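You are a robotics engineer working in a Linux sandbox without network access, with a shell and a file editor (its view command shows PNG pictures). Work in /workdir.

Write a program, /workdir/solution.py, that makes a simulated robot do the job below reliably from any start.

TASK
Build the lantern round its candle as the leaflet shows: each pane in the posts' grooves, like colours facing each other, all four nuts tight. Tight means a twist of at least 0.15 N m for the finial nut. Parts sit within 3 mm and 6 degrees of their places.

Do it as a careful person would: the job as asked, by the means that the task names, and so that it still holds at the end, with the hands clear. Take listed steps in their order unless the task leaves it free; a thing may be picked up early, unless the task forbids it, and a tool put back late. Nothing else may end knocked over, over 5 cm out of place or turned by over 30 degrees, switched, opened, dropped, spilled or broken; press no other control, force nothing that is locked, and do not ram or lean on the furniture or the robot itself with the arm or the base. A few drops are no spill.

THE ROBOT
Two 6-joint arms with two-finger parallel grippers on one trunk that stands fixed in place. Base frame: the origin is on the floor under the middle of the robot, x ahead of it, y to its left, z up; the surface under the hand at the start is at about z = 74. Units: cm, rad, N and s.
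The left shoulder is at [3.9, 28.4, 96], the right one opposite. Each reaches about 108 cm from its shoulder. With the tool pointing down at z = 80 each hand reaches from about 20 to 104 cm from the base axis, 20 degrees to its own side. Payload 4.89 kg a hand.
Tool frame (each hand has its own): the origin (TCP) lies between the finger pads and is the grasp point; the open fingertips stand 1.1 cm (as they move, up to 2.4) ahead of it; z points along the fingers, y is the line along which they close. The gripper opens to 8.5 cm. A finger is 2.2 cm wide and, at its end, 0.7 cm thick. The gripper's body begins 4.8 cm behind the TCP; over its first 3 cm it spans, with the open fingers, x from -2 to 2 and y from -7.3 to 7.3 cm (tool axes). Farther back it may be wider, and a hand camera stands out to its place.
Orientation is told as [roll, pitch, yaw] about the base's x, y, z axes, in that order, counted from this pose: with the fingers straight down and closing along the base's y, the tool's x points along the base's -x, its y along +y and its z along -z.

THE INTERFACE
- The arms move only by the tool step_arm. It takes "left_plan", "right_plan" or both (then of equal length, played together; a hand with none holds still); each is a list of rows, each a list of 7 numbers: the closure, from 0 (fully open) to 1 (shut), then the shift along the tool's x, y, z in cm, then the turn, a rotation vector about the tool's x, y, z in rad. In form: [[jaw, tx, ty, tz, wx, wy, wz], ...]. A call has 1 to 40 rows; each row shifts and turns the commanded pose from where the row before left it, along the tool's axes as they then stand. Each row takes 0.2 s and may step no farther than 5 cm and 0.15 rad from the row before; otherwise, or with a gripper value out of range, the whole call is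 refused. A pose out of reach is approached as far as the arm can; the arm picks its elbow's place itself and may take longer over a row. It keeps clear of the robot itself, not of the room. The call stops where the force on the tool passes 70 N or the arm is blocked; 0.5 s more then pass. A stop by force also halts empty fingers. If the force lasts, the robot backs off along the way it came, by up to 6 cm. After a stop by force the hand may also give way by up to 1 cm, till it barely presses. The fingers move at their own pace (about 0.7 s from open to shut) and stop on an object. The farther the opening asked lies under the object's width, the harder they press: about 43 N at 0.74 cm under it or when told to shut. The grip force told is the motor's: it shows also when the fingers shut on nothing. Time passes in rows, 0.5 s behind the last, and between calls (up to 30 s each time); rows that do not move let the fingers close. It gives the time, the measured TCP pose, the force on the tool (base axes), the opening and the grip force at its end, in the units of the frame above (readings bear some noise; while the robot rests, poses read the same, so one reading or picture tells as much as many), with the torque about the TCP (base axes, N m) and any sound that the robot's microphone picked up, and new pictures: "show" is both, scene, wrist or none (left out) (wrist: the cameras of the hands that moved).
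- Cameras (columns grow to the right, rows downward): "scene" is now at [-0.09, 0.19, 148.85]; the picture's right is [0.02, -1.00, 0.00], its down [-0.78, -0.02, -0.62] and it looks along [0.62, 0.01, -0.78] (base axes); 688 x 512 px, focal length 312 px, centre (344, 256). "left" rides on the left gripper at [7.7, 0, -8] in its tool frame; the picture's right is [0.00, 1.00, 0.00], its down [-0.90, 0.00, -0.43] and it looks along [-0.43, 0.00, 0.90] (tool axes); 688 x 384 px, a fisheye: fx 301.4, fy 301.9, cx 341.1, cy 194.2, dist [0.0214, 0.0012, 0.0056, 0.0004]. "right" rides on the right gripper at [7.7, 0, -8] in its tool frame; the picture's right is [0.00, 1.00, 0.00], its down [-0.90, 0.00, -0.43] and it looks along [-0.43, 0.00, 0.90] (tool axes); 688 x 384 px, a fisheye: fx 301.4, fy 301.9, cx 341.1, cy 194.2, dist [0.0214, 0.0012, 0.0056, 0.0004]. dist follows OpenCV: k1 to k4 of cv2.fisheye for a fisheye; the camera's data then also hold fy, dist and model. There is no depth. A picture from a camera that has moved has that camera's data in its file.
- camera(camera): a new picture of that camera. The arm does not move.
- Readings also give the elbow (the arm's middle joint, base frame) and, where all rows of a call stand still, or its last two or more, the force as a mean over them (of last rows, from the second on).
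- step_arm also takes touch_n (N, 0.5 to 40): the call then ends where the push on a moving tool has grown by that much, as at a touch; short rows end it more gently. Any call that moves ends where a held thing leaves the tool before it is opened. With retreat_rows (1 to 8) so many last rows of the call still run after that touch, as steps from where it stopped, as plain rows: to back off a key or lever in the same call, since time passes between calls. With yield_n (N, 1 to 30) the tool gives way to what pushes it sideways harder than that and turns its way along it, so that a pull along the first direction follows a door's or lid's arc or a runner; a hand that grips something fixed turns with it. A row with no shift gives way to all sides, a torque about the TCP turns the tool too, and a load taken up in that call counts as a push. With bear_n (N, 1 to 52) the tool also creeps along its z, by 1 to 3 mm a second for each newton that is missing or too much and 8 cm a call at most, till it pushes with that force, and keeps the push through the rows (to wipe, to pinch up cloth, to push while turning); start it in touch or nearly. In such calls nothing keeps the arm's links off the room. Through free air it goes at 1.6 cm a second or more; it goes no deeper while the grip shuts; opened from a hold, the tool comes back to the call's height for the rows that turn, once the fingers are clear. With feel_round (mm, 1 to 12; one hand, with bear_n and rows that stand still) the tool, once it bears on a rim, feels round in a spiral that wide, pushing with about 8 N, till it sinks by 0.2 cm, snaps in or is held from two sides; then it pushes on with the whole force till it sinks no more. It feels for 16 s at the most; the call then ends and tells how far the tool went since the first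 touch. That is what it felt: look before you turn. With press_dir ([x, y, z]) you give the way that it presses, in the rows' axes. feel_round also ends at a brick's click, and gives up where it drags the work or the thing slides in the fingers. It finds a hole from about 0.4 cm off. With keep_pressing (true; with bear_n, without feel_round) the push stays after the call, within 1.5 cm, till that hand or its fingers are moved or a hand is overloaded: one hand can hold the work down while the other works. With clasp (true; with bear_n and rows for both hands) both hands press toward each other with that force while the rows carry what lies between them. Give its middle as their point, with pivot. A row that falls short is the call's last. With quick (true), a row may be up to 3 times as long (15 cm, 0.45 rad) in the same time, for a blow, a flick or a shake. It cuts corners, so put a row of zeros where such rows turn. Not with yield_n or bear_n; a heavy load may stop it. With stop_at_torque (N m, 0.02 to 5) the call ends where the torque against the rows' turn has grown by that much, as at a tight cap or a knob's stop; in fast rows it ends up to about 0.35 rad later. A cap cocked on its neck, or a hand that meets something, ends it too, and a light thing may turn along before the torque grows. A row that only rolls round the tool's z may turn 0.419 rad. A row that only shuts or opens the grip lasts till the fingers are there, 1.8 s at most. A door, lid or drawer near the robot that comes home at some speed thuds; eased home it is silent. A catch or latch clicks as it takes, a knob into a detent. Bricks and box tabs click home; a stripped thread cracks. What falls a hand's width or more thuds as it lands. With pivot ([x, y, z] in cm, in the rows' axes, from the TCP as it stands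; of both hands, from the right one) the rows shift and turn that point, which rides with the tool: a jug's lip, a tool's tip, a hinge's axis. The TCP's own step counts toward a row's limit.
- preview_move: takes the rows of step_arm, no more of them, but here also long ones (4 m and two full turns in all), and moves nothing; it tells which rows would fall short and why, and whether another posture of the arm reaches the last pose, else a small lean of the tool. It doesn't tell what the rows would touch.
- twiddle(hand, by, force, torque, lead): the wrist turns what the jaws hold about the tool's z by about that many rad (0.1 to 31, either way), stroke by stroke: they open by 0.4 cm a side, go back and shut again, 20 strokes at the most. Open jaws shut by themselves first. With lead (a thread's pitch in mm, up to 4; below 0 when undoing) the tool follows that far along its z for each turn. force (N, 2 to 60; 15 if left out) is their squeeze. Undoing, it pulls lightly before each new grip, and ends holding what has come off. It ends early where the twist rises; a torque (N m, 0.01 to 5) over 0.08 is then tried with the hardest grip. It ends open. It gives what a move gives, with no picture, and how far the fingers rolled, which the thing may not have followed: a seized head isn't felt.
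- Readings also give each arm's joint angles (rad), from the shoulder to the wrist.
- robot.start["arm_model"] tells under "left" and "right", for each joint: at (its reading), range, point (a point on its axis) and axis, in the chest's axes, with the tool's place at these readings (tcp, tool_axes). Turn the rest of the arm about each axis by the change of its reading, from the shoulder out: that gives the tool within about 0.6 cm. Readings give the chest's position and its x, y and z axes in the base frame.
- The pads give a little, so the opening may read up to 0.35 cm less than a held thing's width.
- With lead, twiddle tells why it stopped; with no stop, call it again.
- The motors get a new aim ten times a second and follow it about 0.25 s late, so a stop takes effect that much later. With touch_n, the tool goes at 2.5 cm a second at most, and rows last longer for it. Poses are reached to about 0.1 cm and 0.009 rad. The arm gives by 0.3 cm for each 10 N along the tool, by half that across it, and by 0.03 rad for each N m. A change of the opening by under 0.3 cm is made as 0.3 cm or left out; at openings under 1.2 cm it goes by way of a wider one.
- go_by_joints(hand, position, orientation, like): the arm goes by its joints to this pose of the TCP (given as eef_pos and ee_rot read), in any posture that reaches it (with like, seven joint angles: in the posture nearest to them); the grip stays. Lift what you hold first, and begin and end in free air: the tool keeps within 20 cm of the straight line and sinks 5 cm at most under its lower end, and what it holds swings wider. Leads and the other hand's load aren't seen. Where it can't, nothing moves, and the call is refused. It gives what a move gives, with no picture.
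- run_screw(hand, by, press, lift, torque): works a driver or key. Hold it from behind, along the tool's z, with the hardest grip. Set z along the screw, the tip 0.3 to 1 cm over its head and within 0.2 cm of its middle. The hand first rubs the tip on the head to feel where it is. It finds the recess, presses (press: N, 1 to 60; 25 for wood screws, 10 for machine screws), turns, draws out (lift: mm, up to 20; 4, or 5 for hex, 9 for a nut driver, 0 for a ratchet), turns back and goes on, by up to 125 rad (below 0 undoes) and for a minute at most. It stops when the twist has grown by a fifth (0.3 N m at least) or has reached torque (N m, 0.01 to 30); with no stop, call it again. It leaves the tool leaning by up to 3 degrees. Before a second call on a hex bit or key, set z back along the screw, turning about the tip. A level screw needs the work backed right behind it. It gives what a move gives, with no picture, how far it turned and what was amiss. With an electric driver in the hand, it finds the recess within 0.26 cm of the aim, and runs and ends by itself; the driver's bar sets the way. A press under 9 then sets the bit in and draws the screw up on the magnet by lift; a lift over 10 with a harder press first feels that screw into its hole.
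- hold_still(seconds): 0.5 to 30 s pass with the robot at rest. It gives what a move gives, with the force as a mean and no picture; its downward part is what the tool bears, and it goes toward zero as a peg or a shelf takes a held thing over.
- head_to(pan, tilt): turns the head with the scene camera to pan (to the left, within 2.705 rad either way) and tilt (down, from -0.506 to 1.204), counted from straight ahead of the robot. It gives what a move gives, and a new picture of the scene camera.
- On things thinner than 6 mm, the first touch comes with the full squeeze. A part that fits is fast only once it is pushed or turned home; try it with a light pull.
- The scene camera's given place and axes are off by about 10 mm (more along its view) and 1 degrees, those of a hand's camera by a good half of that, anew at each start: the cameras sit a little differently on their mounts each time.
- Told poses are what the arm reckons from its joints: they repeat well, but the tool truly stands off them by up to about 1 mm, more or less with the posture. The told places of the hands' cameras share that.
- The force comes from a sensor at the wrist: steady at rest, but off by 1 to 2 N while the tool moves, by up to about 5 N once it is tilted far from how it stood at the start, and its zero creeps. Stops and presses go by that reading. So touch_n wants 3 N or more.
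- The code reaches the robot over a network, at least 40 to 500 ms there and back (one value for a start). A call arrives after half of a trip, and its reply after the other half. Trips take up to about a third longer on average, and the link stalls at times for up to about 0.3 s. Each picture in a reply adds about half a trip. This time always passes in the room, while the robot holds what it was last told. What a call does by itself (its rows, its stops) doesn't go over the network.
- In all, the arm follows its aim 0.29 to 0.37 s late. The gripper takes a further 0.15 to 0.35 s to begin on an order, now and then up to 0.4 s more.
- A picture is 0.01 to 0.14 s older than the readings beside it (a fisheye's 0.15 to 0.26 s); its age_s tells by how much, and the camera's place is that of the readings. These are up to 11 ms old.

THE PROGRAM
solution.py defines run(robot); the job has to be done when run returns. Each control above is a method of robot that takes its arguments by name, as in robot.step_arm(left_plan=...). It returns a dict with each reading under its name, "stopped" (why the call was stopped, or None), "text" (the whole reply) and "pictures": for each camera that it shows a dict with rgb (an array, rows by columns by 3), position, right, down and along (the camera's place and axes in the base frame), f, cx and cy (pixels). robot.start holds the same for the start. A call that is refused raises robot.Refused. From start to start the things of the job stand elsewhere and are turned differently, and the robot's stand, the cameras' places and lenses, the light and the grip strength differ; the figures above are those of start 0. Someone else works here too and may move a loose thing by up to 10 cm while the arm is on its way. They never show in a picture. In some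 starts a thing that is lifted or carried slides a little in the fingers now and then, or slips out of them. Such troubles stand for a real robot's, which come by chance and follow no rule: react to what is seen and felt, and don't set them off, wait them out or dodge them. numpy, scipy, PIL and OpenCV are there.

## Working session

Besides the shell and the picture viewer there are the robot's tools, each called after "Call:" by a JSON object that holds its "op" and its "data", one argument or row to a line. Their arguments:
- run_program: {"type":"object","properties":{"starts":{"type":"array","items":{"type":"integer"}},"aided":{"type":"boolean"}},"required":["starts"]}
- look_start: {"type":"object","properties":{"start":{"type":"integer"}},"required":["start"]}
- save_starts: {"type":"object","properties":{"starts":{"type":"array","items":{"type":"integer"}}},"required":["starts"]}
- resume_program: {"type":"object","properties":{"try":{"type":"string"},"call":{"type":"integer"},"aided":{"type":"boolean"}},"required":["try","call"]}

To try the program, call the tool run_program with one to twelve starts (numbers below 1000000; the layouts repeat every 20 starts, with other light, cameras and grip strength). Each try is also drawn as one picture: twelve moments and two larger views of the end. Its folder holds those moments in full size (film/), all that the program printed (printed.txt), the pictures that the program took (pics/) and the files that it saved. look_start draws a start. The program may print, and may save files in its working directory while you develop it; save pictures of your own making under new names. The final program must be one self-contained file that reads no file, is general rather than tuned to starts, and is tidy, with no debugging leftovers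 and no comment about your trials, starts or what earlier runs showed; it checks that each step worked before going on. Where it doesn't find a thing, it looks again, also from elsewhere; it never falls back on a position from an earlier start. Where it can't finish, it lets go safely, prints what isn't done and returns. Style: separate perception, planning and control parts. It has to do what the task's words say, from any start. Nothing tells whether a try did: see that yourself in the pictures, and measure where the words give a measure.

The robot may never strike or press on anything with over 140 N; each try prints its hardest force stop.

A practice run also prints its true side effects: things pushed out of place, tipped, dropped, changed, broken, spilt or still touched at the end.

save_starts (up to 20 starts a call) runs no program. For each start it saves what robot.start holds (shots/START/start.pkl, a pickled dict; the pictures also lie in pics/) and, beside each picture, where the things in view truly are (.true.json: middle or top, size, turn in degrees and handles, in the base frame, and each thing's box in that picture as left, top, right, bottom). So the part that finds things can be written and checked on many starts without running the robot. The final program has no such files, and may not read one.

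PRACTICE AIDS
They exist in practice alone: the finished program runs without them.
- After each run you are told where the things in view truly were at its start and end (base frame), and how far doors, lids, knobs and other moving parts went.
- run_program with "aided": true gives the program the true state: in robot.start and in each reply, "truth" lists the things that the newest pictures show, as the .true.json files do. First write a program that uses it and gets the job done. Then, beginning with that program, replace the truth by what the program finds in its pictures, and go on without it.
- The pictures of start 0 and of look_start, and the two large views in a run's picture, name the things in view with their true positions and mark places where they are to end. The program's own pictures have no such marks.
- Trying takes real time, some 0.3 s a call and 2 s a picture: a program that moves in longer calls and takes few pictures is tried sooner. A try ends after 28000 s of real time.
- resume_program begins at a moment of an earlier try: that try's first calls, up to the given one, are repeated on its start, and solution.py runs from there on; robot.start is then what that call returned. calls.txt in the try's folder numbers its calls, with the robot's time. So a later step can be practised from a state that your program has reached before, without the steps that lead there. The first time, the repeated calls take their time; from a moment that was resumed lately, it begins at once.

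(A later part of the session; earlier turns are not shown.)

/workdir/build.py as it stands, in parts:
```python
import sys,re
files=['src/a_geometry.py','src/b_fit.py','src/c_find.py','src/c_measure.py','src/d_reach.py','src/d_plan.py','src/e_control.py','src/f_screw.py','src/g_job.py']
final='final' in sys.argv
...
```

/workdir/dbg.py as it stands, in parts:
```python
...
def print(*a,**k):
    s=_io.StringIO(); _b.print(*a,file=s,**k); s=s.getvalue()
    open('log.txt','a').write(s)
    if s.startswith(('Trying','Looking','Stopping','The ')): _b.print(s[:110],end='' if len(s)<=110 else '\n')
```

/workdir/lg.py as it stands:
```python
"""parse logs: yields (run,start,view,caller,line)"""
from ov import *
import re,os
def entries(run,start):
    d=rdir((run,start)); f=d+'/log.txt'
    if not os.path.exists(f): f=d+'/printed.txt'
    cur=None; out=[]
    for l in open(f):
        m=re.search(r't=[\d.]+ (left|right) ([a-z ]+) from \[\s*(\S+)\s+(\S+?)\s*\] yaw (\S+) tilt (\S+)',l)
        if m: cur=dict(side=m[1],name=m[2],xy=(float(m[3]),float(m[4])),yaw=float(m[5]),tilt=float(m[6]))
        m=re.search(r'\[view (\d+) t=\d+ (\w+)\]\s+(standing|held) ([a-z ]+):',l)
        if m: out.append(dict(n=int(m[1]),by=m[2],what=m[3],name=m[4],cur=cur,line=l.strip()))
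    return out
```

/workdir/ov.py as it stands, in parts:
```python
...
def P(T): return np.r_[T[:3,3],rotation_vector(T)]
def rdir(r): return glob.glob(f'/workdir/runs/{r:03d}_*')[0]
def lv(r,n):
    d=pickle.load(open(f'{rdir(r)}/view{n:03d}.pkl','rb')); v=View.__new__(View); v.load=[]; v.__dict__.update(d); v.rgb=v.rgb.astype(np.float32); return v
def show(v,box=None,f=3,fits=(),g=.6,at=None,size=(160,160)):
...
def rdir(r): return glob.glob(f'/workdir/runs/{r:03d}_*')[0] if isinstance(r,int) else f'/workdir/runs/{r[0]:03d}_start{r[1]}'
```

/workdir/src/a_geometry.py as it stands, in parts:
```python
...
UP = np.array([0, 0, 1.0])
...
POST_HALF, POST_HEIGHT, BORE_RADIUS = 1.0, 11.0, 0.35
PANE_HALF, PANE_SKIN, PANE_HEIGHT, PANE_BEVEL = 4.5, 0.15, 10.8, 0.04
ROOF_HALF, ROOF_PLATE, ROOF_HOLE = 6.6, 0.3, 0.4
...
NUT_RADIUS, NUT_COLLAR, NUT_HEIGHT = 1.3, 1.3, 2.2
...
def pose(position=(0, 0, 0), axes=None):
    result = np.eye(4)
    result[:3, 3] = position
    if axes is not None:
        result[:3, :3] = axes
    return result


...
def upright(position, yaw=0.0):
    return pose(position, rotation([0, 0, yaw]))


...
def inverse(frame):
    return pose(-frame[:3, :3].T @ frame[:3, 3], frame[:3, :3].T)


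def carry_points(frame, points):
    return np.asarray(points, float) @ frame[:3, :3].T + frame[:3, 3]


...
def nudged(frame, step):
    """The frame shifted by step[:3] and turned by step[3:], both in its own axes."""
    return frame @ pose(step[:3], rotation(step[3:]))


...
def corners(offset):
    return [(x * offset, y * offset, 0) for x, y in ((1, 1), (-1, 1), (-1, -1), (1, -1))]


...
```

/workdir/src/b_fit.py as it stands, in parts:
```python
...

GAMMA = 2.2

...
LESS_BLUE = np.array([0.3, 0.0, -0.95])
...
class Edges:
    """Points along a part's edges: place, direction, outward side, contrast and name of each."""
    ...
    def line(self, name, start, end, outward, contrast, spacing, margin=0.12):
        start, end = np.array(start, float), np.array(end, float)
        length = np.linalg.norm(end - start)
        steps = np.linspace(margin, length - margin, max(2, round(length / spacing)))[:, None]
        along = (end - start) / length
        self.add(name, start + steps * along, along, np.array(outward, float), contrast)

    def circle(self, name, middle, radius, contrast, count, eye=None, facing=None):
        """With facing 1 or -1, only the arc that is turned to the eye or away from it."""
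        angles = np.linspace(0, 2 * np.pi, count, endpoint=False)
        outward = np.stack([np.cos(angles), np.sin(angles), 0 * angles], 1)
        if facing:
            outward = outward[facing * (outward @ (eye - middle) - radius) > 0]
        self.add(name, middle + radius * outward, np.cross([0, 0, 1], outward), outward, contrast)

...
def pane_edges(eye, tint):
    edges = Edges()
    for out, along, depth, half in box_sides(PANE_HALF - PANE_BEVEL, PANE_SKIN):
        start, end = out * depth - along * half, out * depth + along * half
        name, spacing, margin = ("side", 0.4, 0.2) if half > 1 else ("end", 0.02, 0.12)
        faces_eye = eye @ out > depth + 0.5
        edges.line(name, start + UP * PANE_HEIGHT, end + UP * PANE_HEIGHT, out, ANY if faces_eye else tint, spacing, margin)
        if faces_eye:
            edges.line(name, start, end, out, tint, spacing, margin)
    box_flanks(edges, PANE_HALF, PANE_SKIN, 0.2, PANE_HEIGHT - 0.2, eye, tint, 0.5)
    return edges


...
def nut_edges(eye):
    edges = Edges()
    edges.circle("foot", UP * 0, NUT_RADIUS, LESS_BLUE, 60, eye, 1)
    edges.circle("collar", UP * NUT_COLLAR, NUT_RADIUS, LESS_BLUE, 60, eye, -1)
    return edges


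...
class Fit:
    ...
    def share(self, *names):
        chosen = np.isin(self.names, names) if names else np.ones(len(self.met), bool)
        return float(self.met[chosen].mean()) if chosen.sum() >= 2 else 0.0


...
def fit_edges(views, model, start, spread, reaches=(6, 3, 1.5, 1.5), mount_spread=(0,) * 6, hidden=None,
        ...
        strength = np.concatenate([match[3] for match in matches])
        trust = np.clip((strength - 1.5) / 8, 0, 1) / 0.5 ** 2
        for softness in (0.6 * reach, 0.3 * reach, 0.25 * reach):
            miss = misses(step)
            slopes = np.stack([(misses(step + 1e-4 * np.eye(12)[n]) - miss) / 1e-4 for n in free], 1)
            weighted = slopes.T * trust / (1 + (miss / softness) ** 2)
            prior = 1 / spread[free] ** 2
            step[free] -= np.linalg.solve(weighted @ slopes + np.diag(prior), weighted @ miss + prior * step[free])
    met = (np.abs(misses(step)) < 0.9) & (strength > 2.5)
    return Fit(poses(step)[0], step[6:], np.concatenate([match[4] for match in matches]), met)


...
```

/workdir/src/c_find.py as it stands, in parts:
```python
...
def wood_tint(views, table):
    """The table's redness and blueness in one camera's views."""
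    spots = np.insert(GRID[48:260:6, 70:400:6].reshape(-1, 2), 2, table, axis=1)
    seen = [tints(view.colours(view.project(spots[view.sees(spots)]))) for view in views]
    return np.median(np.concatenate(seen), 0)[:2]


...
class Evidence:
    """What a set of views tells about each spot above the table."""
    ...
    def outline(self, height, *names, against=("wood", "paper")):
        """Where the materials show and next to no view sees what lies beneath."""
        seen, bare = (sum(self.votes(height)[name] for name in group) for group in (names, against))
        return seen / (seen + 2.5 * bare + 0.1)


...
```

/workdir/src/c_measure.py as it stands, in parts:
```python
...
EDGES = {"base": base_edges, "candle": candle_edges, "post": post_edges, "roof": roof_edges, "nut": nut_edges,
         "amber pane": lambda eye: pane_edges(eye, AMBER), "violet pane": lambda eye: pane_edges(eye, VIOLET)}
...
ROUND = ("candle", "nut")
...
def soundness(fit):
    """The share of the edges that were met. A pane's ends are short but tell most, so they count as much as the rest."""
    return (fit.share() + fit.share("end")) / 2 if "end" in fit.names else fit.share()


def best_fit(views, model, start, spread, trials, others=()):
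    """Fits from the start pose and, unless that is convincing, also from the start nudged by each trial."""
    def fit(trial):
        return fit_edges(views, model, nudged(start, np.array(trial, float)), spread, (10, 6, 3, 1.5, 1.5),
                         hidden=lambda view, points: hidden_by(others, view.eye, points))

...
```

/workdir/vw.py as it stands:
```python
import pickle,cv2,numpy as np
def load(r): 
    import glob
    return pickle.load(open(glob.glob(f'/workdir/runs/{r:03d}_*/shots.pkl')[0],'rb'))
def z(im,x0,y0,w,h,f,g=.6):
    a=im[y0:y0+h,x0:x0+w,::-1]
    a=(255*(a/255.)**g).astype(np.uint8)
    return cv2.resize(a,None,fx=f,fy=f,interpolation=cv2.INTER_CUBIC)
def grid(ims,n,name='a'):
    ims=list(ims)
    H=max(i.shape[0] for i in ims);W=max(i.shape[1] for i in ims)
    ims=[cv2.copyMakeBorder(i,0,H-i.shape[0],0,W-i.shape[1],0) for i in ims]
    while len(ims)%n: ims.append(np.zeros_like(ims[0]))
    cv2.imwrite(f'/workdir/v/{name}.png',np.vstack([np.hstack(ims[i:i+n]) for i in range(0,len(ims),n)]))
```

```bash
cd /workdir && for s in 1 2 4 5 7 8; do echo "== $s"; grep -E "held (post|.*pane|roof|nut)|caught|felt|Looking|Trying" runs/019_start$s/log.txt | grep -v candle | sed -E 's/ +/ /g; s/\[view ([0-9]+) t=[0-9]+ line_up\]/\1/' | cut -c1-130 | awk '!/held/ || (prev!~/held/) || NR%2==1 {print} {prev=$0}' | head -34; done
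```

```text
== 1
 32 held post: 0.80 0.87 [-0.002 -0.002 0.023 0. -0.001 0. ] [-0.055 0.005 0.069 0. 0.002 -0.005]
 37 held post: 0.94 0.95 [-0.032 0.029 0.012 0.005 -0.004 -0.001] [-0.23 0.029 0.167 0.004 0.011 -0. ]
 42 held post: 0.83 0.93 [-0. -0.014 0.028 -0.002 -0.001 -0. ] [-0.188 -0.008 0.183 -0.002 0.012 -0.001]
 47 held post: 0.92 0.90 [-0.023 0.006 0.029 0.002 -0.004 0. ] [-0.055 0.009 0.058 0.002 -0.003 0.001]
 52 held amber pane: 0.97 0.97 [-0.044 0.044 0.08 -0.001 -0.008 -0.001] [-0.048 0.043 0.086 -0.002 -0.008 -0.001]
 57 held amber pane: 0.96 0.96 [-0.007 0.043 0.063 -0.001 -0.009 0. ] [-0.009 0.042 0.066 -0.001 -0.01 0.001]
 62 held violet pane: 0.76 0.99 [-0.01 0.043 0.072 -0.003 -0.01 -0.001] [-0.04 0.04 0.114 -0.003 -0.015 -0.001]
 67 held violet pane: 0.99 0.99 [-0.024 0.041 0.071 -0.003 -0.012 -0.003] [-0.039 0.041 0.093 -0.003 -0.014 -0.003]
 72 held roof: 0.92 0.90 [-0.037 0.002 0.039 -0.005 0.003 -0.001] [-0.05 0.001 0.041 -0.005 0.005 -0.001]
 77 held nut: 0.80 [-0.03 0.041]
 82 held nut: 0.90 [0.011 0.04 ]
 87 held nut: 0.88 [-0.015 0.031]
Looking again: the nut isn't where it was seen.
 105 held nut: 0.76 [-0.03 0.025]
 106 held nut: 0.52 [0.1 0.117]
== 2
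 31 held nut: 0.65 [ 0.041 -0.047]
Looking again: the nut isn't where it was seen.
Looking again: the nut isn't where it was seen.
 62 held nut: 0.57 [-0.044 -0.049]
 67 held post: 0.92 0.92 [-0.052 -0.061 0.038 -0.004 -0.003 0.001] [-0.163 -0.068 0.138 -0.004 0.004 -0.001]
 72 held post: 0.83 0.89 [-0.017 -0.039 0.05 -0.011 -0.005 0. ] [-0.224 -0.045 0.222 -0.008 0.009 0.001]
 79 held post: 0.89 0.92 [-0.031 -0.054 0.054 -0.001 -0.005 0. ] [-0.218 -0.07 0.211 -0.002 0.008 0.001]
 84 held post: 0.94 0.91 [-0.013 -0.042 0.039 -0.003 -0.002 -0.001] [-0.098 -0.044 0.117 -0.003 0.003 -0.001]
 89 held amber pane: 1.00 1.00 [-0.084 -0.049 0.132 -0.007 -0.007 -0.002] [-0.097 -0.051 0.154 -0.007 -0.007 -0.002]
 94 held amber pane: 0.99 0.98 [-0.013 0.069 0.049 -0. -0.007 0.001] [-0.014 0.067 0.052 -0. -0.007 0.001]
 caught at 10.850303810486551 [ 0. -0.9 1.5]
 felt round 3.110632736301014 [ 0.207 0.199 3.111 0.007 -0.015 0.001] [-0.24 -1.07 0.75]
 99 held violet pane: 0.98 0.99 [-0.037 0.06 0.077 0. -0.011 0.002] [-0.048 0.06 0.093 0. -0.012 0.001]
 caught at 10.854212453475824 [-0.9 -0.4 1.9]
 felt round 3.16001689454977 [ 0.196 -0.004 3.16 -0.012 -0.018 -0.001] [-0.39 -0.71 1.73]
 104 held violet pane: 0.98 0.99 [-0.046 0.068 0.041 -0.002 -0.006 -0. ] [-0.079 0.065 0.085 -0.001 -0.012 -0.001]
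 109 held roof: 0.95 0.95 [ 0.016 -0.047 0.087 -0.001 0.002 -0. ] [ 0.014 -0.048 0.091 -0.001 0.003 -0. ]
 114 held nut: 0.76 [-0.042 -0.045]
 119 held nut: 0.74 [-0.001 0.055]
 124 held nut: 0.58 [ 0.007 -0.044]
 129 held nut: 0.48 [-0.051 0.047]
== 4
 caught at 0.6879237930891549 [ 0.8 -0.2 -2. ]
 felt round 0.35945290374662875 [ 0.197 -0.043 0.359 -0.009 0.017 -0.002] [ 0.41 -1.07 3.2 ]
 caught at 0.30635503577350676 [ 0.7 -0.1 0.5]
 felt round 0.30675247204715106 [ 0.156 0.076 0.307 -0.007 0.003 0.004] [ 0.75 -0.27 3.49]
 caught at 0.30236996632282853 [ 0.5 -0.5 0.6]
 felt round 0.33262628935472094 [ 0.163 0.108 0.333 -0.011 0. 0.005] [ 0.66 -0.29 3.47]
 caught at 0.313639629832565 [-0.2 0.4 -0.1]
 felt round 0.27436769975901143 [-0.013 -0.03 0.274 0.003 -0.023 -0.029] [-0.12 0.03 3.23]
 52 held post: 0.84 0.90 [-0.02 0.006 0.022 0.004 -0.001 -0. ] [-0.113 0.01 0.095 0.004 0.005 -0.001]
 57 held post: 0.84 0.90 [-0.013 0.002 0.018 -0.004 -0.001 -0.001] [-0.184 0.016 0.149 -0.003 0.012 -0.001]
 63 held post: 0.90 0.90 [ 0.011 0.005 0.09 0. -0.006 0.001] [-0.032 0.006 0.134 0. -0.003 0.001]
 68 held post: 0.44 0.83 [0.024 0.001 0.029 0.002 0.002 0. ] [-0.075 -0.006 0.325 0.002 0.008 0.001]
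Looking again: the amber pane isn't where it was seen.
Looking again: the amber pane isn't where it was seen.
Looking again: the amber pane isn't where it was seen.
Looking again: the amber pane isn't where it was seen.
Looking again: the amber pane isn't where it was seen.
== 5
 32 held post: 0.88 0.89 [-0.005 0.003 0.015 0.007 0.001 -0. ] [-0.156 -0.005 0.132 0.006 0.012 -0.001]
 37 held post: 0.96 0.89 [-0.016 -0.014 -0.002 -0.005 -0.002 0. ] [-0.199 -0.022 0.13 -0.005 0.013 0.001]
 42 held post: 0.98 1.00 [-0.014 0.007 0.005 0.003 -0.001 -0. ] [-0.184 -0.004 0.142 0.003 0.012 0.001]
Looking again: no hand can get at the post.
Looking again: no hand can get at the post.
Looking again: no hand can get at the post.
Looking again: no hand can get at the post.
Looking again: no hand can get at the post.
== 7
 32 held post: 0.88 1.00 [-0.007 -0.018 0.056 0.004 -0.003 0. ] [-0.157 -0.012 0.195 0.004 0.008 -0. ]
 38 held post: 0.87 0.96 [ 0.006 -0.023 0.065 -0.008 -0.001 0. ] [-0.175 -0.017 0.234 -0.009 0.012 0. ]
 43 held post: 0.89 0.94 [-0.035 -0.041 0.029 -0.002 -0.004 0.001] [-0.246 -0.037 0.216 -0.002 0.011 0. ]
 48 held post: 0.84 0.84 [-0.028 -0.007 0.008 0.003 -0.004 -0.001] [-0.184 0.002 0.144 0.004 0.006 -0.008]
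 53 held amber pane: 0.98 0.97 [-0.029 -0.024 0.145 0.001 -0.013 -0. ] [-0.041 -0.019 0.167 0.001 -0.014 -0.001]
 58 held amber pane: 0.97 0.97 [-0.028 0.09 0.014 0.001 -0.01 0. ] [-0.078 0.087 0.162 0.001 -0.009 -0.001]
 caught at 10.931493375010902 [-0.6 -0.1 -0.3]
 felt round 3.252098922469713 [ 0.206 -0.073 3.252 0.003 -0.01 0. ] [-0.01 0.83 1.45]
 63 held violet pane: 0.75 0.99 [-0.014 -0.02 0.124 0.003 -0.006 -0.001] [-0.083 -0.014 0.23 0.003 -0.012 -0. ]
Looking again: the violet pane isn't where it was seen.
 82 held violet pane: 0.62 0.95 [-0.006 0.085 0.004 -0.001 -0. 0.001] [-0.109 0.083 0.188 0. -0.015 -0.001]
 83 held violet pane: 0.99 0.95 [-0.004 0.079 -0.001 0. 0.001 -0. ] [-0.043 0.079 0.114 -0. 0.004 -0.001]
 88 held roof: 0.97 0.97 [-0.002 -0.024 0.004 -0.005 -0. -0. ] [-0.002 -0.024 0.004 -0.005 -0. -0. ]
 93 held nut: 0.60 [ 0.064 -0.014]
 98 held nut: 0.63 [-0.004 0.075]
Looking again: the nut left the right hand.
 116 held nut: 0.88 [-0.022 0.072]
 121 held nut: 0.62 [-0.018 0.057]
== 8
 caught at 0.6750664877691293 [ 2.9 0.6 -2. ]
 felt round 0.28525469224537403 [ 0.098 -0.017 0.285 -0. -0. -0. ] [0.17 0.56 3.43]
 31 held post: 0.96 0.96 [ 0.011 -0.004 0.037 0.002 -0.002 -0.001] [-0.013 -0.004 0.061 0.003 -0.002 -0.001]
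 36 held post: 0.88 0.98 [-0.032 -0.017 0.021 -0.007 -0.003 -0. ] [-0.2 -0.021 0.173 -0.007 0.009 0. ]
Looking again: the post left the left hand.
 55 held post: 0.88 0.90 [-0.02 -0.052 0.031 -0.006 -0.002 0.001] [-0.172 -0.055 0.175 -0.006 0.007 0.001]
 56 held post: 0.87 0.88 [-0.009 -0.049 0.014 -0.005 0. 0.002] [-0.164 -0.061 0.153 -0.006 0.012 0.001]
Looking again: no post is to be seen.
Looking again: no post is to be seen.
Looking again: no post is to be seen.
Looking again: no post is to be seen.
Looking again: no post is to be seen.
```

```bash
cd /workdir && for s in 1 2 7; do echo "== $s"; grep -E "standing nut|Looking|stock|nut touch|pull|turned|nut from" runs/019_start$s/log.txt | sed -E "s/ +/ /g; s/\('(post|amber pane|violet pane|leaflet|board|rack|roof)', [^)]*\),? ?//g" | cut -c1-130; done; grep -B8 -A3 "left the" runs/019_start8/log.txt | cut -c1-150; grep -A3 "t=.*post from" runs/019_start8/log.txt | grep "t=.* from"
```

```text
== 1
 stock [('candle', 56.5, -4.8), ('nut', 85.5, -15.8), ('nut', 48.5, -27.2), ('nut', 84.8, -37.8), ('nut', 71.0, -34.8)]
 [view 75 t=622 look_over] standing nut: 1.00 1.00 [-0.021 -0.192 0. 0. 0. 0. ]
 t=621.8 right nut from [ 48.479 -27.442] yaw -0.0 tilt 0.0 to [ 5.2 5.2 12.5]
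 [view 76 t=627 pick_up] standing nut: 1.00 0.96 [0.01 0.037 0. 0. 0. 0. ]
 nut touch [-0.028 -0.012 0.582]
 pull True [81.19 2.7 89.72] [ 0.6 0.1 -0.9]
 turned 38.081
 [view 79 t=760 confirm] standing nut: 0.91 0.97 [-0.023 0.009 0. 0. 0. 0. ]
 [view 80 t=768 look_over] standing nut: 1.00 1.00 [ 0.022 -0.142 0. 0. 0. 0. ]
 t=768.1 right nut from [ 71.022 -34.892] yaw 1.57 tilt 0.0 to [-5.2 -5.2 12.5]
 [view 81 t=773 pick_up] standing nut: 0.98 0.97 [-0.044 -0.012 0. 0. 0. 0. ]
 nut touch [-0.015 0.01 0.592]
 pull True [70.77 -7.71 89.64] [-0.1 0.1 -1. ]
 turned 38.038
 [view 84 t=917 confirm] standing nut: 0.82 1.00 [0.078 0.102 0. 0. 0. 0. ]
 [view 85 t=924 look_over] standing nut: 1.00 1.00 [ 0.044 -0.035 0. 0. 0. 0. ]
 t=924.1 right nut from [ 84.794 -37.785] yaw 0.79 tilt 0.0 to [-5.2 5.2 12.5]
 [view 86 t=929 pick_up] standing nut: 0.98 0.95 [-0.035 0.02 0. 0. 0. 0. ]
 nut touch [-0.02 0.004 0.602]
 pull True [70.75 2.67 89.68] [ 0.2 -0.3 0.2]
 turned 38.492000000000004
 [view 89 t=1063 confirm] standing nut: 0.76 0.99 [0.02 0.1 0. 0. 0. 0. ]
 [view 90 t=1071 look_over] standing nut: 0.53 0.98 [0.274 0.025 0. 0. 0. 0. ]
Looking again: the nut isn't where it was seen.
 stock [('nut', 85.5, -15.8)]
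 [view 103 t=1140 look_over] standing nut: 0.98 1.00 [ 0.286 -0.093 0. 0. 0. 0. ]
 t=1139.5 right nut from [ 85.786 -15.843] yaw -0.26 tilt 0.0 to [ 5.2 -5.2 12.5]
 [view 104 t=1144 pick_up] standing nut: 1.00 0.95 [0.002 0.038 0. 0. 0. 0. ]
 nut touch [0.032 0.016 0.582]
 pull True [81.27 -7.65 89.67] [-0.6 0.2 -0.5]
 turned 38.45599999999999
 [view 107 t=1274 confirm] standing nut: 0.79 1.00 [-0.032 -0.094 0. 0. 0. 0. ]
== 2
 stock [('candle', 52.8, 16.5), ('nut', 82.2, 15.2), ('nut', 60.5, 18.0), ('nut', 82.8, 4.0), ('nut', 87.2, -8.2)]
 [view 29 t=211 look_over] standing nut: 1.00 1.00 [ 0.156 -0.032 0. 0. 0. 0. ]
 t=211.4 left nut from [82.406 15.218] yaw 0.26 tilt 0.0 to [ -8.788 -21.472 0. ]
 [view 30 t=217 pick_up] standing nut: 1.00 0.95 [ 0.016 -0.025 0. 0. 0. 0. ]
 [view 33 t=250 confirm] standing nut: 0.85 1.00 [0.007 0.011 0. 0. 0. 0. ]
 [view 34 t=264 look_over] standing nut: 0.58 0.89 [0.115 0.007 0. 0. 0. 0. ]
Looking again: the nut isn't where it was seen.
 stock [('nut', 62.2, -9.0), ('nut', 82.8, 4.0), ('nut', 87.2, -8.5), ('nut', 60.5, 18.2)]
 [view 47 t=364 look_over] standing nut: 0.58 0.96 [ 0.097 -0. 0. 0. 0. 0. ]
Looking again: the nut isn't where it was seen.
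 stock [('nut', 60.5, 18.0), ('nut', 62.2, -9.0), ('nut', 87.2, -8.2), ('nut', 82.8, 4.0)]
 [view 60 t=468 look_over] standing nut: 0.97 1.00 [0.176 0.17 0. 0. 0. 0. ]
 t=467.8 left nut from [60.676 18.17 ] yaw 2.62 tilt 0.0 to [-23.056 0.266 0. ]
 [view 61 t=475 pick_up] standing nut: 1.00 0.94 [-0.002 0.016 0. 0. 0. 0. ]
 [view 64 t=508 confirm] standing nut: 0.95 1.00 [-0.024 -0.057 0. 0. 0. 0. ]
 [view 112 t=1037 look_over] standing nut: 1.00 1.00 [ 0.005 -0.001 0. 0. 0. 0. ]
 t=1037.3 left nut from [47.967 12.698] yaw 0.79 tilt 0.0 to [ 5.2 5.2 12.5]
 [view 113 t=1044 pick_up] standing nut: 1.00 0.96 [-0.017 -0.037 0. 0. 0. 0. ]
 nut touch [-0.022 0.021 0.58 ]
 pull True [76.25 17.68 89.61] [-0.6 1.2 -0.6]
 turned 38.612
 [view 116 t=1194 confirm] standing nut: 0.97 0.98 [0.012 0.017 0. 0. 0. 0. ]
 [view 117 t=1211 look_over] standing nut: 1.00 1.00 [0.012 0.054 0. 0. 0. 0. ]
 t=1211.4 right nut from [62.262 -8.946] yaw -0.0 tilt 0.0 to [-5.2 -5.2 12.5]
 [view 118 t=1219 pick_up] standing nut: 1.00 0.97 [-0.009 0.075 0. 0. 0. 0. ]
 nut touch [-0.005 0.02 0.574]
 pull True [65.73 7.27 89.76] [-1.3 -1.3 -1.8]
 turned 38.381
 [view 121 t=1386 confirm] standing nut: 0.97 1.00 [0.073 0.02 0. 0. 0. 0. ]
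 [view 122 t=1407 look_over] standing nut: 1.00 1.00 [ 0.051 -0.123 0. 0. 0. 0. ]
 t=1406.8 left nut from [82.801 3.877] yaw 0.26 tilt 0.0 to [-5.2 5.2 12.5]
 [view 123 t=1414 pick_up] standing nut: 1.00 0.96 [-0.016 -0.017 0. 0. 0. 0. ]
 nut touch [-0.072 0.007 0.676]
 pull True [65.78 17.67 89.75] [-0.6 0. -1.5]
 turned 39.086999999999996
 [view 126 t=1560 confirm] standing nut: 0.76 1.00 [0.03 0.088 0. 0. 0. 0. ]
 [view 127 t=1574 look_over] standing nut: 1.00 1.00 [ 0.054 -0.152 0. 0. 0. 0. ]
 t=1574.2 right nut from [87.304 -8.402] yaw 0.26 tilt 0.0 to [ 5.2 -5.2 12.5]
 [view 128 t=1580 pick_up] standing nut: 1.00 0.97 [-0.018 0.073 0. 0. 0. 0. ]
 nut touch [0.005 0.006 0.764]
 pull True [76.17 7.37 89.79] [-1.4 0.1 0.6]
 turned 39.059000000000005
 [view 131 t=1738 confirm] standing nut: 0.88 1.00 [ 0.029 -0.055 0. 0. 0. 0. ]
== 7
 stock [('candle', 83.0, -27.2), ('nut', 59.5, -23.5), ('nut', 61.5, -14.8), ('nut', 71.2, -14.0), ('nut', 65.8, -0.8)]
Looking again: the violet pane isn't where it was seen.
 stock [('nut', 59.5, -23.5), ('nut', 61.5, -14.8), ('nut', 65.8, -0.8), ('nut', 71.2, -14.2)]
 [view 90 t=833 look_over] standing nut: 1.00 1.00 [ 0.043 -0.032 0. 0. 0. 0. ]
 t=832.6 left nut from [ 59.543 -23.532] yaw 0.79 tilt 0.0 to [ 5.2 5.2 12.5]
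 [view 91 t=839 pick_up] standing nut: 0.98 0.96 [ 0.024 -0.008 0. 0. 0. 0. ]
 nut touch [-0.018 0.021 0.621]
 pull True [81.14 17.62 89.79] [-0.1 -0.8 0.5]
 turned 38.047
 [view 94 t=1026 confirm] standing nut: 0.79 0.98 [-0.049 0.039 0. 0. 0. 0. ]
 [view 95 t=1039 look_over] standing nut: 1.00 1.00 [ 0.249 -0.11 0. 0. 0. 0. ]
 t=1039.4 right nut from [ 61.749 -14.86 ] yaw -0.0 tilt 0.0 to [-5.2 -5.2 12.5]
 [view 96 t=1048 pick_up] standing nut: 1.00 0.97 [0.005 0.065 0. 0. 0. 0. ]
 nut touch [-0.003 -0.026 0.619]
 pull True [70.76 7.23 89.82] [1.1 0.2 0.5]
 turned 38.178000000000004
 [view 99 t=1212 confirm] standing nut: 0.88 1.00 [ 0.119 -0.02 0. 0. 0. 0. ]
 [view 100 t=1220 look_over] standing nut: 0.80 1.00 [0.141 0.01 0. 0. 0. 0. ]
 t=1219.7 right nut from [65.891 -0.74 ] yaw 1.83 tilt 0.0 to [-5.2 5.2 12.5]
 [view 101 t=1227 pick_up] standing nut: 0.67 0.95 [-0.024 -0.056 0. 0. 0. 0. ]
Looking again: the nut left the right hand.
 stock [('nut', 65.8, -0.8), ('nut', 71.2, -14.0)]
 [view 114 t=1325 look_over] standing nut: 1.00 1.00 [ 0.129 -0.043 0. 0. 0. 0. ]
 t=1324.9 right nut from [65.879 -0.793] yaw 0.26 tilt 0.0 to [-5.2 5.2 12.5]
 [view 115 t=1332 pick_up] standing nut: 1.00 0.96 [-0.011 0.027 0. 0. 0. 0. ]
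 nut touch [-0.008 -0.039 0.63 ]
 pull True [70.79 17.63 89.84] [0.6 1. 1.5]
 turned 38.765
 [view 118 t=1508 confirm] standing nut: 0.82 0.98 [0.044 0.098 0. 0. 0. 0. ]
 [view 119 t=1517 look_over] standing nut: 1.00 1.00 [ 0.203 -0.188 0. 0. 0. 0. ]
 t=1517.1 right nut from [ 71.453 -14.188] yaw 0.26 tilt 0.0 to [ 5.2 -5.2 12.5]
 [view 120 t=1523 pick_up] standing nut: 1.00 0.97 [0.002 0.049 0. 0. 0. 0. ]
 nut touch [-0.026 -0.001 0.589]
 pull True [81.22 7.27 89.81] [-0.6 1.1 0.1]
 turned 38.489000000000004
 [view 123 t=1672 confirm] standing nut: 0.94 0.98 [ 0.037 -0.113 0. 0. 0. 0. ]
   [view 37 t=268 line_up]      held post: 0.84 0.87 [-0.007 -0.014  0.011 -0.007  0.001 -0.   ] [-0.17  -0.012  0.154 -0.006  0.013 -0.005]
      lowered 6 -0.05044133434502385 [-0.5 -0.3 -0.1]
   [view 38 t=289 confirm]      standing post: 0.77 0.93 [-0.072 -0.07   0.     0.     0.     0.036]
      seated [-0.072 -0.07   0.     0.     0.     0.036]
   [view 39 t=296 look_over]      standing post: 0.92 0.79 [ 0.227  0.267  0.     0.     0.    -0.003]
      grooves 0.48
   t=295.6 left post from [75.176 36.825] yaw -1.42 tilt 0.0 to [-5.2 -5.2  1.2]
   [view 40 t=299 pick_up]      standing post: 0.98 0.82 [0.001 0.004 0.    0.    0.    0.006]
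Looking again: the post left the left hand.
      resurvey left 0.8227236099919419 [ 0.004  0.008  0.     0.     0.    -0.003]
      resurvey right 0.7805325987144169 [-0.007 -0.124  0.     0.     0.    -0.007]
board 0.82
   t=200.2 left post from [68.634 35.746] yaw 0.16 tilt 0.0 to [5.2 5.2 1.2]
   t=250.1 left post from [69.718 29.191] yaw 0.16 tilt 0.0 to [-5.2  5.2  1.2]
   t=295.6 left post from [75.176 36.825] yaw -1.42 tilt 0.0 to [-5.2 -5.2  1.2]
   t=385.4 left post from [76.261 30.32 ] yaw -1.42 tilt 0.0 to [-5.2 -5.2  1.2]
```

```bash
cd /workdir && grep -n "left the" runs/019_start8/calls.txt runs/019_start7/calls.txt | cut -c1-400; n=$(grep -n "left the" runs/019_start8/calls.txt | head -1 | cut -d: -f1); sed -n "$((n-4)),$((n+1))p" runs/019_start8/calls.txt | cut -c1-300; ls runs/019_start8 | grep -v view; cat > m26.py <<'E'
from ov import *
from c_measure import *
ims=[]
def s(r,n,T,name,size=(64,64)):
    v=lv(r,n); f=best_fit([v],EDGES[name],T,(.5,.5,0,0,0,0),[])
    print(n,P(f.pose),[(k,round(f.share(k),2),int((f.names==k).sum())) for k in np.unique(f.names)])
    ims.append(show(v,at=carry_points(f.pose,[0,0,1]),size=size,f=5,g=.8,fits=[(EDGES[name],f.pose)]))
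s((19,1),90,upright([85.8,-15.9,74.02]),'nut')
s((19,2),34,upright([60.6,18.2,74.02]),'nut')
s((19,2),47,upright([60.6,18.2,74.02]),'nut')
s((19,7),101,upright([65.9,-.8,74.02]),'nut')
grid(ims,4)
E
python3 m26.py
```

```text
calls.txt
film
film.png
log.txt
pics
printed.txt
solution.py
90 [ 85.797 -15.885  74.02    0.      0.      0.   ] [(np.str_('collar'), 0.0, 33), (np.str_('foot'), 0.96, 27)]
34 [60.564 18.242 74.02   0.     0.     0.   ] [(np.str_('collar'), 0.48, 33), (np.str_('foot'), 0.63, 27)]
47 [60.883 18.465 74.02   0.     0.     0.   ] [(np.str_('collar'), 0.44, 34), (np.str_('foot'), 0.12, 26)]
101 [65.864 -0.762 74.02   0.     0.     0.   ] [(np.str_('collar'), 0.36, 33), (np.str_('foot'), 0.96, 27)]sed: invalid option -- '4'
Usage: sed [OPTION]... {script-only-if-no-other-script} [input-file]...

  -n, --quiet, --silent
                 suppress automatic printing of pattern space
      --debug
                 annotate program execution
  -e script, --expression=script
                 add the script to the commands to be executed
  -f script-file, --file=script-file
                 add the contents of script-file to the commands to be executed
  --follow-symlinks
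                 follow symlinks when processing in place
  -i[SUFFIX], --in-place[=SUFFIX]
                 edit files in place (makes backup if SUFFIX supplied)
  -l N, --line-length=N
                 specify the desired line-wrap length for the 'l' command
  --posix
                 disable all GNU extensions.
  -E, -r, --regexp-extended
                 use extended regular expressions in the script
                 (for portability use POSIX -E).
  -s, --separate
                 consider files as separate rather than as a single,
                 continuous long stream.
      --sandbox
                 operate in sandbox mode (disable e/r/w commands).
  -u, --unbuffered
                 load minimal amounts of data from the input files and flush
                 the output buffers more often
  -z, --null-data
                 separate lines by NUL characters
      --help     display this help and exit
      --version  output version information and exit

If no -e, --expression, -f, or --file option is given, then the first
non-option argument is taken as the sed script to interpret.  All
remaining arguments are names of input files; if no input files are
specified, then the standard input is read.

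GNU sed home page: <https://www.gnu.org/software/sed/>.
General help using GNU software: <https://www.gnu.org/gethelp/>.
```

View /workdir/v/a.png

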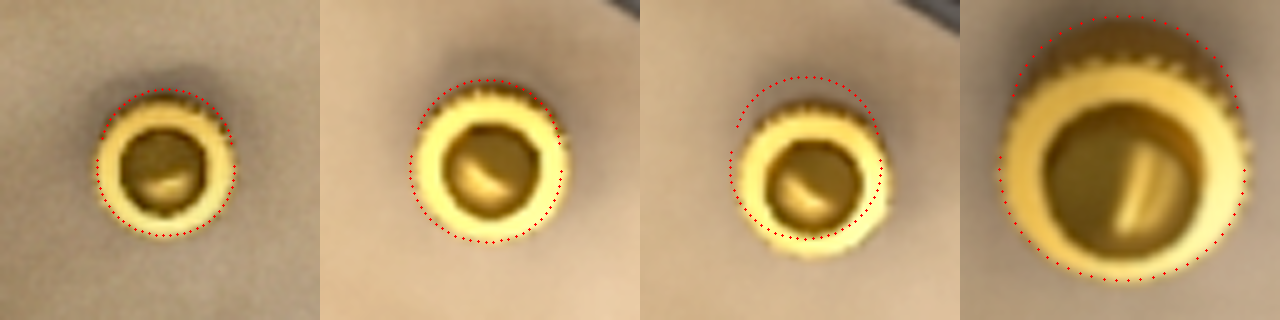

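```bash
cd /workdir && awk '$0~/ 29[0-9]\.[0-9]| 30[0-9]\.[0-9]| 31[0-9]\.[0-9]/' runs/019_start8/calls.txt | cut -c1-220 | head -14; cat > m27.py <<'E'
from lg import *
from c_measure import *
import b_fit
cases=[((19,1),90,(85.8,-15.9)),((19,2),34,(60.65,18.17)),((19,2),47,(60.65,18.17))]
for run,st in [(18,0)]+[(19,s) for s in (1,2,6,7)]:
    for e in entries(run,st):
        if e['name']=='nut' and e['by']=='pick_up': cases+=[((run,st),e['n']-1,e['cur']['xy']),((run,st),e['n'],e['cur']['xy'])]
V=[lv(r,n) for r,n,_ in cases]
rng=np.random.default_rng(0); off=rng.normal(0,.2,(len(V),2))
def mk(c1,c2,r1=1.3,r2=1.3):
    def m(eye):
        e=Edges(); e.circle("foot",UP*0,r1,c1,60,eye,1); e.circle("collar",UP*NUT_COLLAR,r2,c2,60,eye,-1); return e
    return m
Y=np.array([.41,.41,-.82]); Y2=np.array([.35,.3,-.89])
for nm,m in dict(old=mk(LESS_BLUE,LESS_BLUE),y=mk(LESS_BLUE,Y),yy=mk(Y,Y),y2=mk(Y2,Y2),y2y=mk(Y2,Y),y3=mk(LESS_BLUE,np.array([.5,.5,-.7]))).items():
    S=[];D=[];A=[]
    for v,(r,n,xy),o in zip(V,cases,off):
        T=upright([*(xy+o),74.02]); f=best_fit([v],m,T,(.5,.5,0,0,0,0),[(*at,0,0,0) for at in corners(.35)])
        S.append(soundness(f)); D.append(f.pose[:2,3]-xy)
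    for v,(r,n,xy) in list(zip(V,cases))[::3]:
        T=upright([*(np.array(xy)+[0,3.2]),74.02]); A.append(soundness(best_fit([v],m,T,(.5,.5,0,0,0,0),[(*at,0,0,0) for at in corners(.35)])))
    D=np.array(D); print(nm,np.sort(S)[:6].round(2),np.mean(S).round(3),D.mean(0),D.std(0),'absent',np.sort(A)[-3:].round(2))
E
python3 m27.py
```

```text
128 291.8 s step_arm
129 295.6 s step_arm
130 295.8 s camera
131 297.2 s step_arm
132 298.7 s step_arm
133 298.9 s camera
134 300.5 s step_arm
135 304.0 s step_arm
136 305.6 s step_arm
137 307.8 s step_arm
138 311.2 s step_arm
139 312.6 s step_arm
140 314.1 s step_arm
141 315.5 s step_arm
old [0.55 0.58 0.58 0.63 0.67 0.78] 0.945 [0.003 0.007] [0.029 0.039] absent [0.1  0.13 0.17]
y [0.72 0.75 0.87 0.9  0.92 0.92] 0.957 [0.011 0.004] [0.023 0.031] absent [0.08 0.08 0.08]
yy [0.2  0.22 0.23 0.23 0.27 0.27] 0.731 [ 0.166 -0.004] [0.316 0.274] absent [0.07 0.12 0.13]
y2 [0.68 0.78 0.78 0.83 0.83 0.93] 0.966 [0.009 0.005] [0.027 0.033] absent [0.12 0.15 0.19]
y2y [0.6  0.75 0.75 0.78 0.82 0.83] 0.938 [0.008 0.004] [0.023 0.032] absent [0.07 0.12 0.15]
y3 [0.43 0.43 0.43 0.43 0.43 0.45] 0.621 [0.008 0.002] [0.023 0.033] absent [0.08 0.08 0.08]
```

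```bash
cd /workdir && python3 - <<'E'
def sub(f,a,b):
    s=open(f).read(); assert s.count(a)==1,(f,a,s.count(a)); open(f,'w').write(s.replace(a,b))
sub('src/b_fit.py','NUT_RADIUS, LESS_BLUE, 60, eye, -1)','NUT_RADIUS, YELLOW, 60, eye, -1)')
sub('src/b_fit.py','PALER =','YELLOW = np.array([0.41, 0.41, -0.82])\nPALER =')
sub('src/a_geometry.py','4.5, 0.15, 10.8, 0.04','4.5, 0.15, 10.8, 0.07')
E
cat > m28.py <<'E'
from lg import *
from c_measure import *
import time
rng=np.random.default_rng(0)
R=[]
for run,st in [(18,0)]+[(19,s) for s in (1,2,3,4,6,7)]:
    for e in entries(run,st):
        if 'pane' in e['name'] and e['by']=='pick_up':
            c=e['cur']; T=upright([*c['xy'],74.82],c['yaw']); o=[]
            for n in (e['n']-1,e['n']):
                v=lv((run,st),n)
                f=best_fit([v],EDGES[e['name']],nudged(T,np.r_[rng.normal(0,.3),rng.normal(0,.2),0,0,0,rng.normal(0,.02)]),(.5,.5,0,0,0,.08),[(*at,0,0,0) for at in corners(.35)])
                o.append('%.2f (%.2f %.2f %.2f) %5.2f %5.2f |'%(soundness(f),f.share('end'),f.share('flank'),f.share('side'),*P(inverse(T)@f.pose)[:2]))
            print(run,st,e['n'],e['name'][:3],*o)
E
python3 m28.py
```

```text
18 0 119 amb 0.96 (1.00 0.74 1.00) -0.01 -0.00 | 0.74 (0.67 0.79 1.00) -0.02  0.02 |
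18 0 124 amb 0.99 (1.00 0.93 1.00)  0.01  0.00 | 0.95 (1.00 0.67 1.00) -0.00  0.00 |
18 0 129 vio 0.73 (0.69 0.64 0.98) -0.01  0.00 | 0.75 (0.80 0.31 1.00) -0.01 -0.01 |
18 0 134 vio 0.73 (0.67 0.74 0.95) -0.01  0.00 | 0.72 (0.67 0.62 1.00) -0.01  0.02 |
19 1 51 amb 0.75 (0.67 0.83 0.98)  0.02 -0.00 | 0.88 (0.89 0.69 1.00)  0.01  0.03 |
19 1 56 amb 0.66 (0.67 0.64 0.64)  0.04 -0.00 | 0.95 (1.00 0.81 0.86)  0.07 -0.00 |
19 1 61 vio 0.75 (0.67 0.79 0.95) -0.01  0.00 | 0.67 (0.67 0.52 0.80) -0.00  0.01 |
19 1 66 vio 0.71 (0.67 0.71 0.86) -0.01  0.00 | 0.70 (0.67 0.67 0.86) -0.01  0.01 |
19 2 88 amb 0.92 (1.00 0.67 0.84)  0.04 -0.00 | 0.94 (1.00 0.74 0.89)  0.03 -0.04 |
19 2 93 amb 0.75 (0.67 0.86 1.00)  0.05 -0.00 | 0.92 (1.00 0.69 0.84)  0.04 -0.00 |
19 2 98 vio 0.70 (0.67 0.52 1.00)  0.01  0.00 | 0.45 (0.33 0.55 0.82)  0.00  0.01 |
19 2 103 vio 0.97 (1.00 0.81 1.00) -0.01  0.00 | 0.92 (1.00 0.64 0.89) -0.01  0.04 |
19 3 70 amb 0.80 (0.71 0.95 1.00) -0.01 -0.00 | 0.77 (0.67 0.95 1.00) -0.05  0.04 |
19 3 84 amb 0.76 (0.67 0.90 1.00) -0.02 -0.00 | 0.76 (0.67 0.90 1.00) -0.04  0.02 |
19 3 111 amb 0.75 (0.67 0.81 1.00) -0.01 -0.00 | 0.76 (0.67 0.90 1.00) -0.01 -0.02 |
19 3 138 amb 0.98 (1.00 0.86 1.00) -0.02 -0.00 | 0.73 (0.67 0.74 1.00) -0.04  0.00 |
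19 6 70 amb 0.97 (1.00 0.81 1.00) -0.00 -0.00 | 1.00 (1.00 0.98 1.00)  0.03  0.00 |
19 6 75 amb 0.75 (0.67 0.83 1.00)  0.01 -0.00 | 0.77 (0.67 0.98 0.98)  0.01  0.00 |
19 6 89 amb 0.97 (1.00 0.83 0.98)  0.01 -0.00 | 0.97 (1.00 0.83 0.98)  0.02 -0.00 |
19 6 120 vio 0.75 (0.67 0.86 1.00) -0.01  0.00 | 0.51 (0.42 0.38 1.00)  0.02  0.02 |
19 6 147 vio 0.73 (0.67 0.71 1.00)  0.13 -0.01 | 0.72 (0.67 0.67 1.00)  0.15  0.01 |
19 7 52 amb 0.95 (1.00 0.69 1.00)  0.04  0.00 | 0.88 (0.91 0.76 0.89)  0.05  0.03 |
19 7 57 amb 0.99 (1.00 0.95 1.00)  0.02 -0.00 | 0.75 (1.00 0.69 0.08) -0.17  1.14 |
19 7 62 vio 0.95 (1.00 0.67 1.00)  0.03  0.00 | 0.68 (0.67 0.57 0.86)  0.03 -0.01 |
19 7 67 vio 0.93 (1.00 0.62 0.95)  0.01 -0.00 | 0.96 (1.00 0.74 1.00)  0.02 -0.01 |
19 7 81 vio 0.92 (1.00 0.57 0.93)  0.01 -0.00 | 0.92 (0.98 0.62 1.00)  0.01  0.01 |
```

```bash
cd /workdir && python3 - <<'E'
def sub(f,a,b):
    s=open(f).read(); assert s.count(a)==1,(f,a,s.count(a)); open(f,'w').write(s.replace(a,b))
sub('src/b_fit.py','edges.line(name, start, end, out, tint, spacing, margin)','edges.line("foot", start, end, out, tint, spacing, margin)')
sub('src/c_measure.py','''    """The share of the edges that were met. A pane's ends are short but tell most, so they count as much as the rest."""
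    return (fit.share() + fit.share("end")) / 2 if "end" in fit.names else fit.share()
''','''    """The share of the edges that were met. Of a pane, which is seen edge on, the top's sides and ends tell most."""
    return (fit.share() + fit.share("side") + fit.share("end")) / 3 if "end" in fit.names else fit.share()
''')
E
sed -i "s/f.share('flank'),f.share('side')/f.share('foot'),f.share('side')/" m28.py; python3 m28.py
```

```text
18 0 119 amb 0.97 (1.00 1.00 1.00) -0.01 -0.00 | 0.94 (1.00 0.00 1.00) -0.02  0.02 |
18 0 124 amb 0.99 (1.00 1.00 1.00)  0.01  0.00 | 0.96 (1.00 1.00 1.00) -0.00  0.00 |
18 0 129 vio 0.92 (1.00 0.07 0.98) -0.01  0.00 | 0.90 (1.00 0.33 1.00) -0.01 -0.01 |
18 0 134 vio 0.91 (1.00 0.00 0.95) -0.01  0.00 | 0.92 (1.00 0.00 1.00) -0.01  0.02 |
19 1 51 amb 0.77 (0.50 1.00 0.98)  0.02 -0.00 | 0.90 (0.83 1.00 1.00)  0.01  0.03 |
19 1 56 amb 0.69 (0.50 0.43 0.93)  0.04 -0.00 | 0.92 (1.00 1.00 0.86)  0.07 -0.00 |
19 1 61 vio 0.92 (1.00 0.59 0.93) -0.01  0.00 | 0.82 (1.00 0.00 0.80) -0.00  0.01 |
19 1 66 vio 0.87 (1.00 0.00 0.86) -0.01  0.00 | 0.87 (1.00 0.00 0.86) -0.01  0.01 |
19 2 88 amb 0.89 (1.00 1.00 0.84)  0.04 -0.00 | 0.92 (1.00 1.00 0.89)  0.03 -0.04 |
19 2 93 amb 0.78 (0.50 1.00 1.00)  0.05 -0.00 | 0.90 (1.00 1.00 0.84)  0.04 -0.00 |
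19 2 98 vio 0.91 (1.00 0.00 1.00)  0.01  0.00 | 0.63 (0.50 0.00 0.82)  0.00  0.01 |
19 2 103 vio 0.98 (1.00 1.00 1.00) -0.01  0.00 | 0.91 (1.00 1.00 0.89) -0.01  0.04 |
19 3 70 amb 0.96 (1.00 0.00 1.00) -0.01 -0.00 | 0.96 (1.00 0.00 1.00) -0.05  0.04 |
19 3 84 amb 0.95 (1.00 0.00 1.00) -0.02 -0.00 | 0.95 (1.00 0.00 1.00) -0.04  0.02 |
19 3 111 amb 0.94 (1.00 0.00 1.00) -0.01 -0.00 | 0.95 (1.00 0.00 1.00) -0.01 -0.02 |
19 3 138 amb 0.98 (1.00 1.00 1.00) -0.02 -0.00 | 0.93 (1.00 0.00 1.00) -0.04  0.00 |
19 6 70 amb 0.98 (1.00 1.00 1.00) -0.00 -0.00 | 1.00 (1.00 1.00 1.00)  0.03  0.00 |
19 6 75 amb 0.94 (1.00 0.00 1.00)  0.01 -0.00 | 0.95 (1.00 0.00 0.98)  0.01  0.00 |
19 6 89 amb 0.97 (1.00 1.00 0.98)  0.01 -0.00 | 0.97 (1.00 1.00 0.98)  0.02 -0.00 |
19 6 120 vio 0.95 (1.00 0.00 1.00) -0.01  0.00 | 0.70 (0.50 0.27 1.00)  0.02  0.02 |
19 6 147 vio 0.93 (1.00 0.00 1.00)  0.13 -0.01 | 0.76 (0.50 1.00 1.00)  0.15  0.01 |
19 7 52 amb 0.97 (1.00 1.00 1.00)  0.04  0.00 | 0.89 (1.00 0.00 0.89)  0.02  0.03 |
19 7 57 amb 0.99 (1.00 1.00 1.00)  0.02 -0.00 | 0.75 (0.50 1.00 0.95)  0.04  0.02 |
19 7 62 vio 0.96 (1.00 1.00 1.00)  0.03  0.00 | 0.86 (1.00 0.00 0.86)  0.03 -0.01 |
19 7 67 vio 0.94 (1.00 1.00 0.95)  0.01 -0.00 | 0.97 (1.00 1.00 1.00)  0.02 -0.01 |
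19 7 81 vio 0.92 (1.00 1.00 0.93)  0.01 -0.00 | 0.96 (1.00 0.93 1.00)  0.01  0.01 |
```

```bash
cd /workdir && sed -i 's/met = (np.abs(misses(step)) < 0.9)/met = (np.abs(misses(step)) < TOL[0])/; s/^GAMMA = 2.2/GAMMA = 2.2\nTOL = [0.9]/' src/b_fit.py && cat > m29.py <<'E'
from lg import *
from c_measure import *
import b_fit,collections
Z=dict(candle=74.02,post=75.42,roof=74.02,nut=74.02); 
cases=[]
for run,st in [(18,0)]+[(19,s) for s in (1,2,3,4,5,6,7,8)]:
    for e in entries(run,st):
        if e['by']=='pick_up' and e['name']!='nut':
            c=e['cur']; T=upright([*c['xy'],Z.get(e['name'],74.82)],c['yaw'])
            if e['name']=='roof': continue
            cases.append((e['name'],T,lv((run,st),e['n']-1),lv((run,st),e['n'])))
for tol in (.9,1.3):
    b_fit.TOL[0]=tol; rng=np.random.default_rng(0); S=collections.defaultdict(list); A=collections.defaultdict(list)
    for name,T,v0,v1 in cases:
        k=name.split()[-1]; sp=(.5,.5,0,0,0,0 if k in ROUND else .08); tr=[(*at,0,0,0) for at in corners(.35)]
        for v in (v0,v1): S[k].append(soundness(best_fit([v],EDGES[name],nudged(T,np.r_[rng.normal(0,.15,2),0,0,0,0]),sp,tr)))
        off={'pane':[(1.8,0,0),(0,1.8,0)],'post':[(0,3.3,0),(3,0,0)],'candle':[(0,5.5,0),(2.5,0,0)]}[k][len(A[k])%2]
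        A[k].append(soundness(best_fit([v0],EDGES[name],T@pose(off),sp,tr)))
    for k in S: print(tol,k,len(S[k]),np.sort(S[k])[:5].round(2),'absent',np.sort(A[k])[-5:].round(2))
E
python3 m29.py
```

```text
0.9 candle 22 [0.7  0.77 0.81 0.81 0.83] absent [0.26 0.31 0.33 0.37 0.39]
0.9 post 78 [0.85 0.87 0.88 0.88 0.9 ] absent [0.47 0.48 0.5  0.5  0.51]
0.9 pane 52 [0.63 0.69 0.7  0.75 0.76] absent [0.74 0.75 0.76 0.89 0.91]
1.3 candle 22 [0.81 0.81 0.84 0.9  0.91] absent [0.31 0.37 0.41 0.44 0.46]
1.3 post 78 [0.91 0.92 0.92 0.92 0.95] absent [0.55 0.56 0.56 0.57 0.6 ]
1.3 pane 52 [0.73 0.77 0.78 0.81 0.86] absent [0.76 0.76 0.77 0.92 0.96]
```

```bash
cd /workdir && sed -i 's/< TOL\[0\])/< 1.3)/; /^TOL = /d' src/b_fit.py && cat >> lg.py <<'E'
def surveys(run,st):
    d=rdir((run,st)); out=[]; cur=[]
    for f in sorted(glob.glob(d+'/view*.pkl')):
        n=int(f[-7:-4]); v=lv((run,st),n)
        if 'survey_views' in v.by:
            cur.append(v)
            if len(cur)==12: out.append(cur); cur=[]
    from c_find import wood_tint
    for s in out:
        for h in (s[:6],s[6:]):
            w=wood_tint(h,74.02)
            for v in h: v.wood=w
    return out
E
cat > m30.py <<'E'
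from lg import *
from c_measure import *
ims=[]
for s in surveys(19,8)[1:4]:
    ev=Evidence(s,74.02)
    a=np.min([ev.share('iron',h) for h in (5,8,10.5)],0)
    b=np.min([ev.outline(h,'iron','timber') for h in (2,5,8,10.5)],0)
    c=ev.share('iron',11)
    for L in (a,b,c): ims.append(cv2.cvtColor((255*np.clip(L[60:300,160:440][::-1,::-1],0,1)).astype(np.uint8),cv2.COLOR_GRAY2BGR))
grid([cv2.resize(i,None,fx=1.3,fy=1.3) for i in ims],3)
E
python3 m30.py
```

```text
(no output)
```

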